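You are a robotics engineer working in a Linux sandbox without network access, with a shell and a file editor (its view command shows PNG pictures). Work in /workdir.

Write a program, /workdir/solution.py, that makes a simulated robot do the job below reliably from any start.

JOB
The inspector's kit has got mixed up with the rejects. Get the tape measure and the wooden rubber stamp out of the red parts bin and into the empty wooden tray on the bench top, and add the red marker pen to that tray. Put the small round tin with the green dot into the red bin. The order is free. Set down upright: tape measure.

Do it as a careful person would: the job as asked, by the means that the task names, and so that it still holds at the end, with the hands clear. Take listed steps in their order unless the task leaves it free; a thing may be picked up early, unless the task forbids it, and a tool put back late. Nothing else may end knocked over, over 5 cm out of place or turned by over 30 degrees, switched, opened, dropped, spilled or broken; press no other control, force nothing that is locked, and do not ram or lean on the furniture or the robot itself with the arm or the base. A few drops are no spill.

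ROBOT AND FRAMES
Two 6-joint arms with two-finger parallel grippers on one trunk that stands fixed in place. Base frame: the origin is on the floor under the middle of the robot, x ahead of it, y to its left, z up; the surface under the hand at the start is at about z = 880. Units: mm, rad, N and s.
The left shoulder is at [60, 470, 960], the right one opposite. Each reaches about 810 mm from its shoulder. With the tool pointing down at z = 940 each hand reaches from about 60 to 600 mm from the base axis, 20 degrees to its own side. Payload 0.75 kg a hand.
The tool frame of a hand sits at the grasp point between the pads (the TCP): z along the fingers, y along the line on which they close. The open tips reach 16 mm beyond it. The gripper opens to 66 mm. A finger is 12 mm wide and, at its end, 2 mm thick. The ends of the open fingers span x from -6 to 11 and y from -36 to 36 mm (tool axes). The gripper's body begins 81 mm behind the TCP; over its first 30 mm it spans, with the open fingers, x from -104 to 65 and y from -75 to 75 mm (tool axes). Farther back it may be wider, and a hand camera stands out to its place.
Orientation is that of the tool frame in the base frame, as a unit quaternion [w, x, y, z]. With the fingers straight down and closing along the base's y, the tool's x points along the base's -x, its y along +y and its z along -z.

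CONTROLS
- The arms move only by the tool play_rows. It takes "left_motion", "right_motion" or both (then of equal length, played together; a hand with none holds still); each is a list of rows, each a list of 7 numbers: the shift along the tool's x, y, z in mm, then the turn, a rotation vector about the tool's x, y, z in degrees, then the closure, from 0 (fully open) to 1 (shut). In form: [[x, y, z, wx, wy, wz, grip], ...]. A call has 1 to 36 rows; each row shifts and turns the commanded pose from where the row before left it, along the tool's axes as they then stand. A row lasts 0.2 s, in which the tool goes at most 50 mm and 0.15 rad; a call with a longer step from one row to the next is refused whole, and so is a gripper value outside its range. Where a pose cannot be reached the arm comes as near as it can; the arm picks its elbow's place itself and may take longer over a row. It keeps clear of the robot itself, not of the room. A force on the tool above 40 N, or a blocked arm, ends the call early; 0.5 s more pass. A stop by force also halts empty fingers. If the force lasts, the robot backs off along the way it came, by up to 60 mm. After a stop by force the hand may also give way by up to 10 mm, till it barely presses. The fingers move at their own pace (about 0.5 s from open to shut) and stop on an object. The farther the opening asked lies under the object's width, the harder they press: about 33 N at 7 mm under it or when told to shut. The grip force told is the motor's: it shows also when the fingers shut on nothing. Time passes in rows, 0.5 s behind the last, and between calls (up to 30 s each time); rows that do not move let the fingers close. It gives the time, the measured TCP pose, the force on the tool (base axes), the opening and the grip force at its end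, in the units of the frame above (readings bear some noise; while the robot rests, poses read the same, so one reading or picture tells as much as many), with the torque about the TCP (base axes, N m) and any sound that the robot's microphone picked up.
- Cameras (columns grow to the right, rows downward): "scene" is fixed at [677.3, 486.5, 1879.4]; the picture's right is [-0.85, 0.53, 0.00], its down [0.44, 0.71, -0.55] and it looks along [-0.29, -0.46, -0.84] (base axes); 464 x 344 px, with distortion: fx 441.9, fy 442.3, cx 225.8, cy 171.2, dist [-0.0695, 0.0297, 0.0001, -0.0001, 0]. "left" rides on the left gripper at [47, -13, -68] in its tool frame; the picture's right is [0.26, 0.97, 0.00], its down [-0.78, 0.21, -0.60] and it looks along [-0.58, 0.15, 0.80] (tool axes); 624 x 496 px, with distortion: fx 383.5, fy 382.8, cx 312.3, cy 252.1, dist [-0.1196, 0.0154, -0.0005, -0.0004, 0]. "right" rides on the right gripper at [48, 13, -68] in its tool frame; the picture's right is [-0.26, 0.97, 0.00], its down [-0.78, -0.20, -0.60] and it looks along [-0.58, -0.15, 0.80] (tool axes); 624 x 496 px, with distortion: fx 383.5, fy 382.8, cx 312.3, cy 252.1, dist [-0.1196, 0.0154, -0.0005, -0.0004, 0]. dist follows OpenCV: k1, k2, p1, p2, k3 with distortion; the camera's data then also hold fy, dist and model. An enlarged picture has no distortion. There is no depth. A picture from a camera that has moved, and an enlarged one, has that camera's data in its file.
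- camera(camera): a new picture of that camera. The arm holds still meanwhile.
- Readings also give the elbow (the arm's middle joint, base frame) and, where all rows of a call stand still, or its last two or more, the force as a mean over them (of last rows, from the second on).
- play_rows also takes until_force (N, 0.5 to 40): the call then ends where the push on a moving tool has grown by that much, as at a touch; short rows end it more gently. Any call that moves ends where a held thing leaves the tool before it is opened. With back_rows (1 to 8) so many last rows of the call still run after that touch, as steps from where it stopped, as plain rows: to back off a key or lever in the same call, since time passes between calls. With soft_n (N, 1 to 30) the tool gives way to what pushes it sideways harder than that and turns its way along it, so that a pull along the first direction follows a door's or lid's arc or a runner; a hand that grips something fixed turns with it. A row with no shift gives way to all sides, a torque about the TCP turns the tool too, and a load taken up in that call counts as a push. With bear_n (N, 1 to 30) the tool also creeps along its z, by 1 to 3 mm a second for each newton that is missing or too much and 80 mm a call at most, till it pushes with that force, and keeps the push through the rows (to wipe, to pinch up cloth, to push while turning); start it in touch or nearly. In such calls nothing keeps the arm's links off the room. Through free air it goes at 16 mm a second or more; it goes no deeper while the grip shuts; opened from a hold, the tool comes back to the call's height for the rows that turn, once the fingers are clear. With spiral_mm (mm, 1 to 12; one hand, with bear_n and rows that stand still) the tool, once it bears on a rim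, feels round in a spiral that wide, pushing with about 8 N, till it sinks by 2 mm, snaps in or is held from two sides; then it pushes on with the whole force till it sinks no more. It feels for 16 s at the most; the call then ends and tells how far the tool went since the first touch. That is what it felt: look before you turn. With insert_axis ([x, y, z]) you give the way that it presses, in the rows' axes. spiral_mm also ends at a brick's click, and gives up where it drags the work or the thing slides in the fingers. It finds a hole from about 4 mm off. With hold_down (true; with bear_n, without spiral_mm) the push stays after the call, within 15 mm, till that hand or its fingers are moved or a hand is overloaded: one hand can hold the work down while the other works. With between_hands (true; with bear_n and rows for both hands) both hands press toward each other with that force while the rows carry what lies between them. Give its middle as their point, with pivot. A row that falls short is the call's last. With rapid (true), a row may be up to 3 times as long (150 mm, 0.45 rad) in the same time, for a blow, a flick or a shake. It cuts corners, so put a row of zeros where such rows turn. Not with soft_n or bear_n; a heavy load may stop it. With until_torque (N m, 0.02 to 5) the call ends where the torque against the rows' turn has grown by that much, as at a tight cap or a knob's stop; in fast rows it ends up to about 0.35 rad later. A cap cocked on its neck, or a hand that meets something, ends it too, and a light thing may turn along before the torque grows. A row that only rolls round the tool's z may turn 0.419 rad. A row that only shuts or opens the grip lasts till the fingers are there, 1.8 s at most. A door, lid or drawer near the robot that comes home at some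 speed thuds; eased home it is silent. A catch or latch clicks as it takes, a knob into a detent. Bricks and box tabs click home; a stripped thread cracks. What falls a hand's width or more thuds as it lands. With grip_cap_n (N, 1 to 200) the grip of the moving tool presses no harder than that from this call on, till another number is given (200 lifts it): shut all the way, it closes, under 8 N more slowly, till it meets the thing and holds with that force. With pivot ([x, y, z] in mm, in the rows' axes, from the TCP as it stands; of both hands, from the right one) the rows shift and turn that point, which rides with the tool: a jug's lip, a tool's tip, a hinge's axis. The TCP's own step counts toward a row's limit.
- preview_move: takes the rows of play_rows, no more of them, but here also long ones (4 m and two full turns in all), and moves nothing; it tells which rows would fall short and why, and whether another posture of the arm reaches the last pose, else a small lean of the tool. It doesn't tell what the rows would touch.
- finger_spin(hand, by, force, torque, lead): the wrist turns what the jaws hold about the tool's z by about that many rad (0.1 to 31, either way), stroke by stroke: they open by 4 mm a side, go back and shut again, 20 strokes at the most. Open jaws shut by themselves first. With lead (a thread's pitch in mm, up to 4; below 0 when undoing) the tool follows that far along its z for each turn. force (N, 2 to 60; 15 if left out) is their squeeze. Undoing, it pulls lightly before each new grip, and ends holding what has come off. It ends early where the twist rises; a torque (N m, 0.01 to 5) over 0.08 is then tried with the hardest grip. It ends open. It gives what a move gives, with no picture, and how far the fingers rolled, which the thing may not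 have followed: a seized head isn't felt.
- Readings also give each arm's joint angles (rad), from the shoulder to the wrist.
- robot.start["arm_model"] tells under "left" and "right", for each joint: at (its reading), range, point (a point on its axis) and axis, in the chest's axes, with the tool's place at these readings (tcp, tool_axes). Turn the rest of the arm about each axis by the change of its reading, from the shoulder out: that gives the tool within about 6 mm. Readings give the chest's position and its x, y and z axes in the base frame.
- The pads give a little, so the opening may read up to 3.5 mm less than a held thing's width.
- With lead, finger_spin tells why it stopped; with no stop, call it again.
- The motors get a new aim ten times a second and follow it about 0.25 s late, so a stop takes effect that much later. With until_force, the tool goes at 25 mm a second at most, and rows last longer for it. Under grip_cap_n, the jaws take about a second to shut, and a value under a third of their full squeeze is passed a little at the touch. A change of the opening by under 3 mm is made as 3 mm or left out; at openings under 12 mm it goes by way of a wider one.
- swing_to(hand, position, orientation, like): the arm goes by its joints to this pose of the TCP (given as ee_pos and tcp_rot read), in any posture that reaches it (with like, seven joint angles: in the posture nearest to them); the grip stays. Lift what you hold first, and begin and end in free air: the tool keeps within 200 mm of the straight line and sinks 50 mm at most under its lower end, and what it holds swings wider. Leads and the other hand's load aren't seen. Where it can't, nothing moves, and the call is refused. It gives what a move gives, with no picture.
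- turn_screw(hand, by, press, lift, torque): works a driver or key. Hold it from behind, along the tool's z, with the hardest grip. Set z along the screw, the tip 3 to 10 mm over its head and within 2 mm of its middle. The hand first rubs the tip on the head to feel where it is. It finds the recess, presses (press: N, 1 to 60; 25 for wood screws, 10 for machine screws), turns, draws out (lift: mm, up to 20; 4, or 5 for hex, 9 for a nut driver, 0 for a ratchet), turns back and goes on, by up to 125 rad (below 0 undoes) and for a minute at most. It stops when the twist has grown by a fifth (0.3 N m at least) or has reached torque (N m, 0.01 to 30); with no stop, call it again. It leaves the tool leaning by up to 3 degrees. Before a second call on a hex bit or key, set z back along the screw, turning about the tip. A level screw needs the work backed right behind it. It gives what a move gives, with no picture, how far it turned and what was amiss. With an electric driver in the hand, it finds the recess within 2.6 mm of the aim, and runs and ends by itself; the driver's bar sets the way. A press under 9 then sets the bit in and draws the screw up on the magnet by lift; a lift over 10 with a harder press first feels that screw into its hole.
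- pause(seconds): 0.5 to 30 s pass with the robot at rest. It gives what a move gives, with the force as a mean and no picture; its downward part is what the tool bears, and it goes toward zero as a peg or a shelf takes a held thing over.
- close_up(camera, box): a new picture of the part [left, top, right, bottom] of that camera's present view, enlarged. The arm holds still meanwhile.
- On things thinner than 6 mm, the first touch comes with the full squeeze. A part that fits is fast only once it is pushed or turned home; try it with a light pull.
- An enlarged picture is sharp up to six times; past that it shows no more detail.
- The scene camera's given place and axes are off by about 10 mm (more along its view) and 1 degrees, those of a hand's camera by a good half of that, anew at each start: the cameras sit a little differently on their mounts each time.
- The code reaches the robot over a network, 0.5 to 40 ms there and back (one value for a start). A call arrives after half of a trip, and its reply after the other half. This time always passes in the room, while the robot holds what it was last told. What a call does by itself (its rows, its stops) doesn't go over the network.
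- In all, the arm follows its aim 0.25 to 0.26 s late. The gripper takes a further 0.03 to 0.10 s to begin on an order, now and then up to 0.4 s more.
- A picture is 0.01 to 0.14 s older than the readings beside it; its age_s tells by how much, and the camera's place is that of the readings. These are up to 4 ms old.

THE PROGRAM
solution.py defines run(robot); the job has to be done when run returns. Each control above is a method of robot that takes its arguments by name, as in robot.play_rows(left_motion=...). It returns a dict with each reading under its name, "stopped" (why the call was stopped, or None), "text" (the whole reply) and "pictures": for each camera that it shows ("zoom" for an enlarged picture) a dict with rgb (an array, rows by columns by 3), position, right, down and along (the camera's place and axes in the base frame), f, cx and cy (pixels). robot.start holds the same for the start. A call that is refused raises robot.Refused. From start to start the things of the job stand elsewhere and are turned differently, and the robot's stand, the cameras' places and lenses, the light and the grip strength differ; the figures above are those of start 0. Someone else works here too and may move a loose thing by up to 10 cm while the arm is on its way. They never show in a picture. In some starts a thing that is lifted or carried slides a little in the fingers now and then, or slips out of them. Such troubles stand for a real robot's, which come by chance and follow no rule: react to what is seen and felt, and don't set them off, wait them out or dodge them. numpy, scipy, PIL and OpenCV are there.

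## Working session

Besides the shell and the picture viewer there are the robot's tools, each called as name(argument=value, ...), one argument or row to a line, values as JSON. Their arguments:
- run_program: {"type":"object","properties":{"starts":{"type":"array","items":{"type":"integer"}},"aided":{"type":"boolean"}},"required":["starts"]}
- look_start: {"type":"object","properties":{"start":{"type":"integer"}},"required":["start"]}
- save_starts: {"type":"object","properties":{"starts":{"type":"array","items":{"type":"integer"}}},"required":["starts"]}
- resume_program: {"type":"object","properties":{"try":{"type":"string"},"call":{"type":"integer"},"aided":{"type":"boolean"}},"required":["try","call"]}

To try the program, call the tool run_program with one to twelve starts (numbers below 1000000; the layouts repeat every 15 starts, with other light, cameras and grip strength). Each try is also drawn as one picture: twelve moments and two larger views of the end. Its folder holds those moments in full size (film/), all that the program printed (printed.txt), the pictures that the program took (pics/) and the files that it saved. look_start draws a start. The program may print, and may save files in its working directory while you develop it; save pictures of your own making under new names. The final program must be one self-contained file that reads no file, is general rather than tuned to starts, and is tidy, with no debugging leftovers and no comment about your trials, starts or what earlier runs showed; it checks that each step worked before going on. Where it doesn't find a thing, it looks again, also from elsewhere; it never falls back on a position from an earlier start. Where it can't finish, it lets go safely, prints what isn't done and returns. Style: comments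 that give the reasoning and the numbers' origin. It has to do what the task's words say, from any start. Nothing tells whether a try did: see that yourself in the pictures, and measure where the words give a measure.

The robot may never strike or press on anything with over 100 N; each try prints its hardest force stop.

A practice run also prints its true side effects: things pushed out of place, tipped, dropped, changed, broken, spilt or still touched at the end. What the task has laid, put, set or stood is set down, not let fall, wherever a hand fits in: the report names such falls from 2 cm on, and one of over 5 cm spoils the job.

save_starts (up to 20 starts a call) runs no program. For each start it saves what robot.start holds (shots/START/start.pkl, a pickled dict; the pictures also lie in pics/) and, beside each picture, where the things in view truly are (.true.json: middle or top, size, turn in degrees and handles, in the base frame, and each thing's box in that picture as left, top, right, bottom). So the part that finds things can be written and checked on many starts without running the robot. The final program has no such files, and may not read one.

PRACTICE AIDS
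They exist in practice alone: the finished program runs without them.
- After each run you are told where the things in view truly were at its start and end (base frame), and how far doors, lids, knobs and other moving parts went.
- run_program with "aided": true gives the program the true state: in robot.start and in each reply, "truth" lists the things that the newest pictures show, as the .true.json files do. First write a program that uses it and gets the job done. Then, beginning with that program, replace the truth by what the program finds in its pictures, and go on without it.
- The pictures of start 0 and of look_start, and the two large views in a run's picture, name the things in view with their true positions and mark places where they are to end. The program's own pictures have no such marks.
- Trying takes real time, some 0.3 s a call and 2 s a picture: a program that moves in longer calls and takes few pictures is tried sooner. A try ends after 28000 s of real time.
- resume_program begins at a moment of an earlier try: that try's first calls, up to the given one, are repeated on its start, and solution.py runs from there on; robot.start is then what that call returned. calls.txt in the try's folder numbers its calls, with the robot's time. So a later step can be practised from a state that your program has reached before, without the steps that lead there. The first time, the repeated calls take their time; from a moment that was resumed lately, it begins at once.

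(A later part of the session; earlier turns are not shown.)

run_program(
  starts=[360,361,362,363,364,365,366,367,368,369],
)

```text
start 360: the program ran to its end; ended at 381 s after 200 calls; force stops 0; side effects: none; picture: runs/058_start360/film.png
truly, at the start (base frame, mm): tape measure middle [380.0, 70.0, 917.0], turned -90.0 degrees; wooden tray top [449.0, -99.0, 884.0], turned 91.0 degrees; rubber stamp middle [465.0, 70.0, 923.0], turned -90.0 degrees; marker pen middle [453.0, -427.0, 889.0], turned 83.0 degrees; green-dot desiccant tin middle [296.0, 277.0, 887.0], turned -125.0 degrees; reject bin top [420.0, 70.0, 884.0], turned -90.0 degrees; empty wooden tray middle [449.0, -99.0, 893.0], turned 91.0 degrees; reject bin middle [420.0, 70.0, 942.0], turned -90.0 degrees; bench scale tare button middle [562.0, 370.0, 944.0], slid to -0.0 (shut 0.0, open 2.0); left bench drawer middle [399.0, 450.0, 752.0], slid to 0.0 (shut 0.0, open 360.0)
truly, at the end (base frame, mm): tape measure middle [454.0, -78.0, 922.0], turned 1.0 degrees; wooden tray top [449.0, -99.0, 884.0], turned 91.0 degrees; rubber stamp middle [370.0, -91.0, 928.0], turned -179.0 degrees; marker pen middle [446.0, -118.0, 898.0], turned -179.0 degrees; green-dot desiccant tin middle [414.0, 47.0, 891.0], turned 105.0 degrees; reject bin top [420.0, 70.0, 884.0], turned -90.0 degrees; bench scale tare button middle [562.0, 370.0, 944.0], slid to -0.0 (shut 0.0, open 2.0); brass cartridge middle [592.0, -300.0, 897.0], turned 3.0 degrees; brass cartridge middle [592.0, -560.0, 893.0], turned 3.0 degrees; brass cartridge middle [613.0, -560.0, 893.0], turned 3.0 degrees; left bench drawer middle [399.0, 450.0, 752.0], slid to 0.0 (shut 0.0, open 360.0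); right bench drawer middle [399.0, -450.0, 752.0], slid to 0.0 (shut 0.0, open 360.0); metal frame middle [700.0, -300.0, 1045.0], turned -90.0 degrees; brass cartridge middle [614.0, -300.0, 897.0], turned 3.0 degrees; brass cartridge middle [635.0, -300.0, 897.0], turned 3.0 degrees; brass cartridge middle [635.0, -560.0, 893.0], turned 3.0 degrees
truly, parts that move: bench scale tare button slides from 0 (shut) to 2 (open) mm: -0 at the start, -0 to -0 on the way, -0 at the end; left bench drawer slides from 0 (shut) to 360 (open) mm: 0 at the start, 0 to 0 on the way, 0 at the end; right bench drawer slides from 0 (shut) to 360 (open) mm: 0 at the start, 0 to 0 on the way, 0 at the end
the fingers missed the tin

start 361: the program ran to its end; ended at 305 s after 176 calls; force stops 1, the hardest at 40 N; side effects: none; picture: runs/058_start361/film.png
truly, at the start (base frame, mm): tape measure middle [430.0, 120.0, 917.0], turned -90.0 degrees; wooden tray top [399.0, -90.0, 884.0], turned 89.0 degrees; rubber stamp middle [515.0, 120.0, 923.0], turned -90.0 degrees; marker pen middle [409.0, -300.0, 889.0], turned 69.0 degrees; green-dot desiccant tin middle [434.0, 305.0, 887.0], turned -132.0 degrees; reject bin top [470.0, 120.0, 884.0], turned -90.0 degrees; reject bin middle [470.0, 120.0, 942.0], turned -90.0 degrees; empty wooden tray middle [399.0, -90.0, 893.0], turned 89.0 degrees; brass cartridge middle [642.0, -510.0, 893.0], turned 3.0 degrees; right bench drawer middle [449.0, -400.0, 752.0], slid to 0.0 (shut 0.0, open 360.0); brass cartridge middle [664.0, -510.0, 893.0], turned 3.0 degrees
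truly, at the end (base frame, mm): tape measure middle [418.0, -66.0, 922.0], turned -15.0 degrees; wooden tray top [399.0, -90.0, 884.0], turned 89.0 degrees; rubber stamp middle [333.0, -53.0, 928.0], turned -178.0 degrees; marker pen middle [407.0, -115.0, 898.0], turned -1.0 degrees; green-dot desiccant tin middle [478.0, 134.0, 891.0], turned -43.0 degrees; reject bin top [470.0, 120.0, 884.0], turned -90.0 degrees; bench scale tare button middle [611.0, 420.0, 944.0], slid to -0.0 (shut 0.0, open 2.0); reject bin middle [470.0, 120.0, 942.0], turned -90.0 degrees; right bench drawer middle [449.0, -400.0, 752.0], slid to 0.0 (shut 0.0, open 360.0); left bench drawer middle [449.0, 500.0, 752.0], slid to 0.0 (shut 0.0, open 360.0); brass cartridge middle [642.0, -510.0, 893.0], turned 3.0 degrees; brass cartridge middle [664.0, -510.0, 893.0], turned 3.0 degrees
truly, parts that move: right bench drawer slides from 0 (shut) to 360 (open) mm: 0 at the start, 0 to 0 on the way, 0 at the end; bench scale tare button slides from 0 (shut) to 2 (open) mm: -0 at the start, -0 to -0 on the way, -0 at the end; left bench drawer slides from 0 (shut) to 360 (open) mm: 0 at the start, 0 to 0 on the way, 0 at the end

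start 362: the program ran to its end; ended at 272 s after 150 calls; force stops 5, the hardest at 40 N; side effects: none; picture: runs/058_start362/film.png
truly, at the start (base frame, mm): tape measure middle [380.0, 120.0, 917.0], turned -90.0 degrees; wooden tray top [395.0, -69.0, 884.0], turned 76.0 degrees; rubber stamp middle [465.0, 120.0, 923.0], turned -90.0 degrees; marker pen middle [305.0, -327.0, 889.0], turned -4.0 degrees; green-dot desiccant tin middle [329.0, 369.0, 887.0], turned -78.0 degrees; reject bin top [420.0, 120.0, 884.0], turned -90.0 degrees; reject bin middle [420.0, 120.0, 942.0], turned -90.0 degrees; empty wooden tray middle [395.0, -69.0, 893.0], turned 76.0 degrees; brass cartridge middle [592.0, -510.0, 893.0], turned 3.0 degrees; brass cartridge middle [614.0, -510.0, 893.0], turned 3.0 degrees; right bench drawer middle [399.0, -400.0, 752.0], slid to 0.0 (shut 0.0, open 360.0); brass cartridge middle [635.0, -510.0, 893.0], turned 3.0 degrees; brass cartridge middle [592.0, -250.0, 897.0], turned 3.0 degrees; brass cartridge middle [657.0, -510.0, 893.0], turned 3.0 degrees
truly, at the end (base frame, mm): tape measure middle [335.0, -36.0, 922.0], turned 2.0 degrees; wooden tray top [395.0, -69.0, 884.0], turned 76.0 degrees; rubber stamp middle [412.0, -40.0, 928.0], turned -176.0 degrees; marker pen middle [398.0, -94.0, 898.0], turned -13.0 degrees; green-dot desiccant tin middle [427.0, 136.0, 891.0], turned -124.0 degrees; reject bin top [420.0, 120.0, 884.0], turned -90.0 degrees; bench scale tare button middle [561.0, 420.0, 944.0], slid to -0.0 (shut 0.0, open 2.0); brass cartridge middle [592.0, -510.0, 893.0], turned 3.0 degrees; brass cartridge middle [614.0, -510.0, 893.0], turned 3.0 degrees; reject bin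 middle [420.0, 120.0, 942.0], turned -90.0 degrees; left bench drawer middle [399.0, 500.0, 752.0], slid to 0.0 (shut 0.0, open 360.0); right bench drawer middle [399.0, -400.0, 752.0], slid to 0.0 (shut 0.0, open 360.0); brass cartridge middle [592.0, -250.0, 897.0], turned 3.0 degrees; brass cartridge middle [635.0, -510.0, 893.0], turned 3.0 degrees; brass cartridge middle [657.0, -510.0, 893.0], turned 3.0 degrees; metal frame middle [700.0, -250.0, 1045.0], turned -90.0 degrees
truly, parts that move: right bench drawer slides from 0 (shut) to 360 (open) mm: 0 at the start, 0 to 0 on the way, 0 at the end; left bench drawer slides from 0 (shut) to 360 (open) mm: 0 at the start, 0 to 0 on the way, 0 at the end; bench scale tare button slides from 0 (shut) to 2 (open) mm: -0 at the start, -0 to -0 on the way, -0 at the end

start 363: the program ran to its end; ended at 323 s after 170 calls; force stops 7, the hardest at 40 N; side effects: none; picture: runs/058_start363/film.png
truly, at the start (base frame, mm): tape measure middle [380.0, 70.0, 917.0], turned -90.0 degrees; wooden tray top [420.0, -130.0, 884.0], turned -90.0 degrees; rubber stamp middle [465.0, 70.0, 923.0], turned -90.0 degrees; marker pen middle [496.0, -314.0, 889.0], turned -75.0 degrees; green-dot desiccant tin middle [304.0, 302.0, 887.0], turned -58.0 degrees; reject bin top [420.0, 70.0, 884.0], turned -90.0 degrees; empty wooden tray middle [420.0, -130.0, 893.0], turned -90.0 degrees; bench scale tare button middle [562.0, 370.0, 944.0], slid to -0.0 (shut 0.0, open 2.0); reject bin middle [420.0, 70.0, 942.0], turned -90.0 degrees
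truly, at the end (base frame, mm): tape measure middle [444.0, -100.0, 922.0], turned 179.0 degrees; wooden tray top [421.0, -129.0, 884.0], turned -90.0 degrees; rubber stamp middle [357.0, -93.0, 928.0], turned -171.0 degrees; marker pen middle [418.0, -155.0, 898.0], turned 0.0 degrees; green-dot desiccant tin middle [415.0, 83.0, 891.0], turned -75.0 degrees; reject bin top [420.0, 70.0, 884.0], turned -90.0 degrees; bench scale tare button middle [562.0, 370.0, 944.0], slid to -0.0 (shut 0.0, open 2.0); brass cartridge middle [592.0, -560.0, 893.0], turned 3.0 degrees; brass cartridge middle [592.0, -300.0, 897.0], turned 3.0 degrees; brass cartridge middle [613.0, -560.0, 893.0], turned 3.0 degrees; metal frame middle [700.0, -300.0, 1045.0], turned -90.0 degrees; right bench drawer middle [399.0, -450.0, 752.0], slid to 0.0 (shut 0.0, open 360.0); left bench drawer middle [399.0, 450.0, 752.0], slid to 0.0 (shut 0.0, open 360.0); brass cartridge middle [614.0, -300.0, 897.0], turned 3.0 degrees; brass cartridge middle [635.0, -560.0, 893.0], turned 3.0 degrees; brass cartridge middle [635.0, -300.0, 897.0], turned 3.0 degrees
truly, parts that move: bench scale tare button slides from 0 (shut) to 2 (open) mm: -0 at the start, -0 to -0 on the way, -0 at the end; right bench drawer slides from 0 (shut) to 360 (open) mm: 0 at the start, 0 to 0 on the way, 0 at the end; left bench drawer slides from 0 (shut) to 360 (open) mm: 0 at the start, 0 to 0 on the way, 0 at the end

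start 364: the program ran to its end; ended at 319 s after 174 calls; force stops 0; side effects: none; picture: runs/058_start364/film.png
truly, at the start (base frame, mm): tape measure middle [380.0, 70.0, 917.0], turned -90.0 degrees; wooden tray top [409.0, -111.0, 884.0], turned 99.0 degrees; rubber stamp middle [465.0, 70.0, 923.0], turned -90.0 degrees; marker pen middle [432.0, -421.0, 889.0], turned 138.0 degrees; green-dot desiccant tin middle [342.0, 317.0, 887.0], turned 131.0 degrees; bench scale tare button middle [561.0, 370.0, 944.0], slid to -0.0 (shut 0.0, open 2.0); brass cartridge middle [592.0, -560.0, 893.0], turned 3.0 degrees; brass cartridge middle [614.0, -560.0, 893.0], turned 3.0 degrees; right bench drawer middle [399.0, -450.0, 752.0], slid to 0.0 (shut 0.0, open 360.0); left bench drawer middle [399.0, 450.0, 752.0], slid to 0.0 (shut 0.0, open 360.0); brass cartridge middle [592.0, -300.0, 897.0], turned 3.0 degrees; metal frame middle [700.0, -300.0, 1045.0], turned -90.0 degrees; brass cartridge middle [635.0, -560.0, 893.0], turned 3.0 degrees; lot card middle [600.0, 640.0, 881.0], turned -90.0 degrees; brass cartridge middle [614.0, -300.0, 897.0], turned 3.0 degrees; brass cartridge middle [657.0, -560.0, 893.0], turned 3.0 degrees
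truly, at the end (base frame, mm): tape measure middle [339.0, -90.0, 922.0], turned -5.0 degrees; wooden tray top [409.0, -111.0, 884.0], turned 99.0 degrees; rubber stamp middle [414.0, -87.0, 928.0], turned 174.0 degrees; marker pen middle [418.0, -133.0, 898.0], turned -171.0 degrees; green-dot desiccant tin middle [389.0, 94.0, 891.0], turned -168.0 degrees; reject bin top [416.0, 70.0, 884.0], turned -90.0 degrees; bench scale tare button middle [561.0, 370.0, 944.0], slid to -0.0 (shut 0.0, open 2.0); brass cartridge middle [592.0, -300.0, 897.0], turned 3.0 degrees; brass cartridge middle [592.0, -560.0, 893.0], turned 3.0 degrees; left bench drawer middle [399.0, 450.0, 752.0], slid to 0.0 (shut 0.0, open 360.0); brass cartridge middle [614.0, -560.0, 893.0], turned 3.0 degrees; right bench drawer middle [399.0, -450.0, 752.0], slid to 0.0 (shut 0.0, open 360.0); metal frame middle [700.0, -300.0, 1045.0], turned -90.0 degrees; brass cartridge middle [614.0, -300.0, 897.0], turned 3.0 degrees; brass cartridge middle [635.0, -300.0, 897.0], turned 3.0 degrees; brass cartridge middle [635.0, -560.0, 893.0], turned 3.0 degrees
truly, parts that move: bench scale tare button slides from 0 (shut) to 2 (open) mm: -0 at the start, -0 to -0 on the way, -0 at the end; right bench drawer slides from 0 (shut) to 360 (open) mm: 0 at the start, 0 to 0 on the way, 0 at the end; left bench drawer slides from 0 (shut) to 360 (open) mm: 0 at the start, 0 to 0 on the way, 0 at the end

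start 365: the program ran to its end; ended at 262 s after 148 calls; force stops 0; side effects: none; picture: runs/058_start365/film.png
truly, at the start (base frame, mm): tape measure middle [430.0, 120.0, 917.0], turned -90.0 degrees; rubber stamp middle [515.0, 120.0, 923.0], turned -90.0 degrees; marker pen middle [497.0, -292.0, 889.0], turned -57.0 degrees; green-dot desiccant tin middle [374.0, 389.0, 887.0], turned -42.0 degrees; reject bin middle [470.0, 120.0, 942.0], turned -90.0 degrees; empty wooden tray middle [418.0, -54.0, 893.0], turned 95.0 degrees; brass cartridge middle [642.0, -510.0, 893.0], turned 3.0 degrees; right bench drawer middle [449.0, -400.0, 752.0], slid to 0.0 (shut 0.0, open 360.0)
truly, at the end (base frame, mm): tape measure middle [349.0, -28.0, 922.0], turned -175.0 degrees; wooden tray top [418.0, -54.0, 884.0], turned 95.0 degrees; rubber stamp middle [432.0, -20.0, 928.0], turned 172.0 degrees; marker pen middle [417.0, -76.0, 898.0], turned 5.0 degrees; green-dot desiccant tin middle [462.0, 104.0, 891.0], turned -102.0 degrees; reject bin top [468.0, 121.0, 884.0], turned -90.0 degrees; bench scale tare button middle [611.0, 420.0, 944.0], slid to -0.0 (shut 0.0, open 2.0); reject bin middle [468.0, 121.0, 942.0], turned -90.0 degrees; left bench drawer middle [449.0, 500.0, 752.0], slid to 0.0 (shut 0.0, open 360.0); brass cartridge middle [642.0, -510.0, 893.0], turned 3.0 degrees; right bench drawer middle [449.0, -400.0, 752.0], slid to 0.0 (shut 0.0, open 360.0); brass cartridge middle [664.0, -510.0, 893.0], turned 3.0 degrees; brass cartridge middle [642.0, -250.0, 897.0], turned 3.0 degrees
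truly, parts that move: right bench drawer slides from 0 (shut) to 360 (open) mm: 0 at the start, 0 to 0 on the way, 0 at the end; bench scale tare button slides from 0 (shut) to 2 (open) mm: -0 at the start, -0 to -0 on the way, -0 at the end; left bench drawer slides from 0 (shut) to 360 (open) mm: 0 at the start, 0 to 0 on the way, 0 at the end

start 366: the program ran to its end; ended at 345 s after 183 calls; force stops 0; side effects: none; picture: runs/058_start366/film.png
truly, at the start (base frame, mm): tape measure middle [380.0, 70.0, 917.0], turned -90.0 degrees; wooden tray top [357.0, -126.0, 884.0], turned 77.0 degrees; rubber stamp middle [465.0, 70.0, 923.0], turned -90.0 degrees; marker pen middle [413.0, -321.0, 889.0], turned 81.0 degrees; green-dot desiccant tin middle [378.0, 352.0, 887.0], turned -130.0 degrees; empty wooden tray middle [357.0, -126.0, 893.0], turned 77.0 degrees; reject bin middle [420.0, 70.0, 942.0], turned -90.0 degrees; bench scale tare button middle [562.0, 370.0, 944.0], slid to -0.0 (shut 0.0, open 2.0)
truly, at the end (base frame, mm): tape measure middle [370.0, -112.0, 922.0], turned -13.0 degrees; wooden tray top [357.0, -126.0, 884.0], turned 77.0 degrees; rubber stamp middle [285.0, -90.0, 928.0], turned -137.0 degrees; marker pen middle [361.0, -149.0, 898.0], turned -13.0 degrees; green-dot desiccant tin middle [422.0, 91.0, 891.0], turned -55.0 degrees; reject bin top [416.0, 72.0, 884.0], turned -90.0 degrees; bench scale tare button middle [562.0, 370.0, 944.0], slid to -0.0 (shut 0.0, open 2.0); brass cartridge middle [592.0, -300.0, 897.0], turned 3.0 degrees; brass cartridge middle [592.0, -560.0, 893.0], turned 3.0 degrees; brass cartridge middle [613.0, -560.0, 893.0], turned 3.0 degrees; right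 bench drawer middle [399.0, -450.0, 752.0], slid to 0.0 (shut 0.0, open 360.0); metal frame middle [700.0, -300.0, 1045.0], turned -90.0 degrees; left bench drawer middle [399.0, 450.0, 752.0], slid to 0.0 (shut 0.0, open 360.0); brass cartridge middle [614.0, -300.0, 897.0], turned 3.0 degrees; empty wooden tray middle [357.0, -126.0, 893.0], turned 77.0 degrees; brass cartridge middle [635.0, -300.0, 897.0], turned 3.0 degrees
truly, parts that move: bench scale tare button slides from 0 (shut) to 2 (open) mm: -0 at the start, -0 to -0 on the way, -0 at the end; right bench drawer slides from 0 (shut) to 360 (open) mm: 0 at the start, 0 to 0 on the way, 0 at the end; left bench drawer slides from 0 (shut) to 360 (open) mm: 0 at the start, 0 to 0 on the way, 0 at the end
the tape measure lies otherwise than planned for

start 367: the program ran to its end; ended at 241 s after 134 calls; force stops 0; side effects: none; picture: runs/058_start367/film.png
truly, at the start (base frame, mm): tape measure middle [380.0, 170.0, 917.0], turned -90.0 degrees; wooden tray top [420.0, -30.0, 884.0], turned -90.0 degrees; rubber stamp middle [465.0, 170.0, 923.0], turned -90.0 degrees; marker pen middle [364.0, -209.0, 889.0], turned -143.0 degrees; green-dot desiccant tin middle [350.0, 334.0, 887.0], turned 89.0 degrees; reject bin middle [420.0, 170.0, 942.0], turned -90.0 degrees; brass cartridge middle [592.0, -460.0, 893.0], turned 3.0 degrees; brass cartridge middle [614.0, -460.0, 893.0], turned 3.0 degrees; empty wooden tray middle [420.0, -30.0, 893.0], turned -90.0 degrees; brass cartridge middle [635.0, -460.0, 893.0], turned 3.0 degrees; right bench drawer middle [399.0, -350.0, 752.0], slid to 0.0 (shut 0.0, open 360.0); brass cartridge middle [657.0, -460.0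, 893.0], turned 3.0 degrees; brass cartridge middle [614.0, -660.0, 893.0], turned 3.0 degrees; brass cartridge middle [592.0, -660.0, 893.0], turned 3.0 degrees
truly, at the end (base frame, mm): tape measure middle [364.0, -3.0, 922.0], turned 165.0 degrees; wooden tray top [420.0, -30.0, 884.0], turned -90.0 degrees; rubber stamp middle [449.0, -5.0, 928.0], turned -153.0 degrees; marker pen middle [414.0, -53.0, 898.0], turned -180.0 degrees; green-dot desiccant tin middle [436.0, 146.0, 891.0], turned 89.0 degrees; reject bin top [415.0, 170.0, 884.0], turned -90.0 degrees; bench scale tare button middle [561.0, 470.0, 944.0], slid to -0.0 (shut 0.0, open 2.0); reject bin middle [415.0, 170.0, 942.0], turned -90.0 degrees; brass cartridge middle [592.0, -460.0, 893.0], turned 3.0 degrees; brass cartridge middle [614.0, -460.0, 893.0], turned 3.0 degrees; brass cartridge middle [635.0, -460.0, 893.0], turned 3.0 degrees; right bench drawer middle [399.0, -350.0, 752.0], slid to 0.0 (shut 0.0, open 360.0); left bench drawer middle [399.0, 550.0, 752.0], slid to 0.0 (shut 0.0, open 360.0); brass cartridge middle [657.0, -460.0, 893.0], turned 3.0 degrees; lot 2208 steel can middle [696.0, 310.0, 971.0], turned 90.0 degrees; brass cartridge middle [592.0, -200.0, 897.0], turned 3.0 degrees
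truly, parts that move: right bench drawer slides from 0 (shut) to 360 (open) mm: 0 at the start, 0 to 0 on the way, 0 at the end; bench scale tare button slides from 0 (shut) to 2 (open) mm: -0 at the start, -0 to -0 on the way, -0 at the end; left bench drawer slides from 0 (shut) to 360 (open) mm: 0 at the start, 0 to 0 on the way, 0 at the end

start 368: the program ran to its end; ended at 332 s after 177 calls; force stops 0; side effects: none; picture: runs/058_start368/film.png
truly, at the start (base frame, mm): tape measure middle [380.0, 120.0, 917.0], turned -90.0 degrees; wooden tray top [420.0, -80.0, 884.0], turned -90.0 degrees; rubber stamp middle [465.0, 120.0, 923.0], turned -90.0 degrees; marker pen middle [473.0, -350.0, 889.0], turned -158.0 degrees; green-dot desiccant tin middle [472.0, 265.0, 887.0], turned -83.0 degrees; reject bin middle [420.0, 120.0, 942.0], turned -90.0 degrees; brass cartridge middle [592.0, -510.0, 893.0], turned 3.0 degrees; empty wooden tray middle [420.0, -80.0, 893.0], turned -90.0 degrees; brass cartridge middle [614.0, -510.0, 893.0], turned 3.0 degrees; brass cartridge middle [635.0, -510.0, 893.0], turned 3.0 degrees; brass cartridge middle [592.0, -250.0, 897.0], turned 3.0 degrees; brass cartridge middle [657.0, -510.0, 893.0], turned 3.0 degrees
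truly, at the end (base frame, mm): tape measure middle [427.0, -55.0, 922.0], turned 1.0 degrees; wooden tray top [420.0, -80.0, 884.0], turned -90.0 degrees; rubber stamp middle [341.0, -41.0, 928.0], turned -179.0 degrees; marker pen middle [426.0, -101.0, 898.0], turned -180.0 degrees; green-dot desiccant tin middle [439.0, 154.0, 891.0], turned 22.0 degrees; reject bin top [418.0, 122.0, 884.0], turned -90.0 degrees; bench scale tare button middle [561.0, 420.0, 944.0], slid to -0.0 (shut 0.0, open 2.0); brass cartridge middle [592.0, -510.0, 893.0], turned 3.0 degrees; reject bin middle [418.0, 122.0, 942.0], turned -90.0 degrees; brass cartridge middle [614.0, -510.0, 893.0], turned 3.0 degrees; left bench drawer middle [399.0, 500.0, 752.0], slid to 0.0 (shut 0.0, open 360.0); right bench drawer middle [399.0, -400.0, 752.0], slid to 0.0 (shut 0.0, open 360.0); brass cartridge middle [592.0, -250.0, 897.0], turned 3.0 degrees; brass cartridge middle [635.0, -510.0, 893.0], turned 3.0 degrees; brass cartridge middle [657.0, -510.0, 893.0], turned 3.0 degrees; metal frame middle [700.0, -250.0, 1045.0], turned -90.0 degrees
truly, parts that move: bench scale tare button slides from 0 (shut) to 2 (open) mm: -0 at the start, -0 to -0 on the way, -0 at the end; left bench drawer slides from 0 (shut) to 360 (open) mm: 0 at the start, 0 to 0 on the way, 0 at the end; right bench drawer slides from 0 (shut) to 360 (open) mm: 0 at the start, 0 to 0 on the way, 0 at the end; can lid turns from 0 (shut) to 103 (open) degrees: 103 at the start, 103 to 103 on the way, 103 at the end

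start 369: the program ran to its end; ended at 349 s after 206 calls; force stops 18, the hardest at 40 N; side effects: none; picture: runs/058_start369/film.png
truly, at the start (base frame, mm): tape measure middle [380.0, 120.0, 917.0], turned -90.0 degrees; wooden tray top [420.0, -80.0, 884.0], turned -90.0 degrees; rubber stamp middle [465.0, 120.0, 923.0], turned -90.0 degrees; marker pen middle [355.0, -263.0, 889.0], turned -64.0 degrees; green-dot desiccant tin middle [315.0, 301.0, 887.0], turned -176.0 degrees; reject bin middle [420.0, 120.0, 942.0], turned -90.0 degrees; brass cartridge middle [592.0, -510.0, 893.0], turned 3.0 degrees; empty wooden tray middle [420.0, -80.0, 893.0], turned -90.0 degrees; brass cartridge middle [614.0, -510.0, 893.0], turned 3.0 degrees; right bench drawer middle [399.0, -400.0, 752.0], slid to 0.0 (shut 0.0, open 360.0); brass cartridge middle [635.0, -510.0, 893.0], turned 3.0 degrees; brass cartridge middle [592.0, -250.0, 897.0], turned 3.0 degrees; brass cartridge middle [657.0, -510.0, 893.0], turned 3.0 degrees
truly, at the end (base frame, mm): tape measure middle [441.0, -48.0, 922.0], turned 0.0 degrees; wooden tray top [420.0, -79.0, 884.0], turned -90.0 degrees; rubber stamp middle [356.0, -45.0, 928.0], turned -177.0 degrees; marker pen middle [414.0, -104.0, 898.0], turned 0.0 degrees; green-dot desiccant tin middle [426.0, 142.0, 891.0], turned -146.0 degrees; reject bin top [419.0, 120.0, 884.0], turned -90.0 degrees; bench scale tare button middle [561.0, 420.0, 944.0], slid to -0.0 (shut 0.0, open 2.0); brass cartridge middle [592.0, -510.0, 893.0], turned 3.0 degrees; brass cartridge middle [614.0, -510.0, 893.0], turned 3.0 degrees; reject bin middle [419.0, 120.0, 942.0], turned -90.0 degrees; left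 bench drawer middle [399.0, 500.0, 752.0], slid to 0.0 (shut 0.0, open 360.0); right bench drawer middle [399.0, -400.0, 752.0], slid to 0.0 (shut 0.0, open 360.0); brass cartridge middle [635.0, -510.0, 893.0], turned 3.0 degrees; brass cartridge middle [592.0, -250.0, 897.0], turned 3.0 degrees; brass cartridge middle [657.0, -510.0, 893.0], turned 3.0 degrees; metal frame middle [700.0, -250.0, 1045.0], turned -90.0 degrees
truly, parts that move: right bench drawer slides from 0 (shut) to 360 (open) mm: 0 at the start, 0 to 0 on the way, 0 at the end; bench scale tare button slides from 0 (shut) to 2 (open) mm: -0 at the start, -0 to -0 on the way, -0 at the end; left bench drawer slides from 0 (shut) to 360 (open) mm: 0 at the start, 0 to 0 on the way, 0 at the end
```

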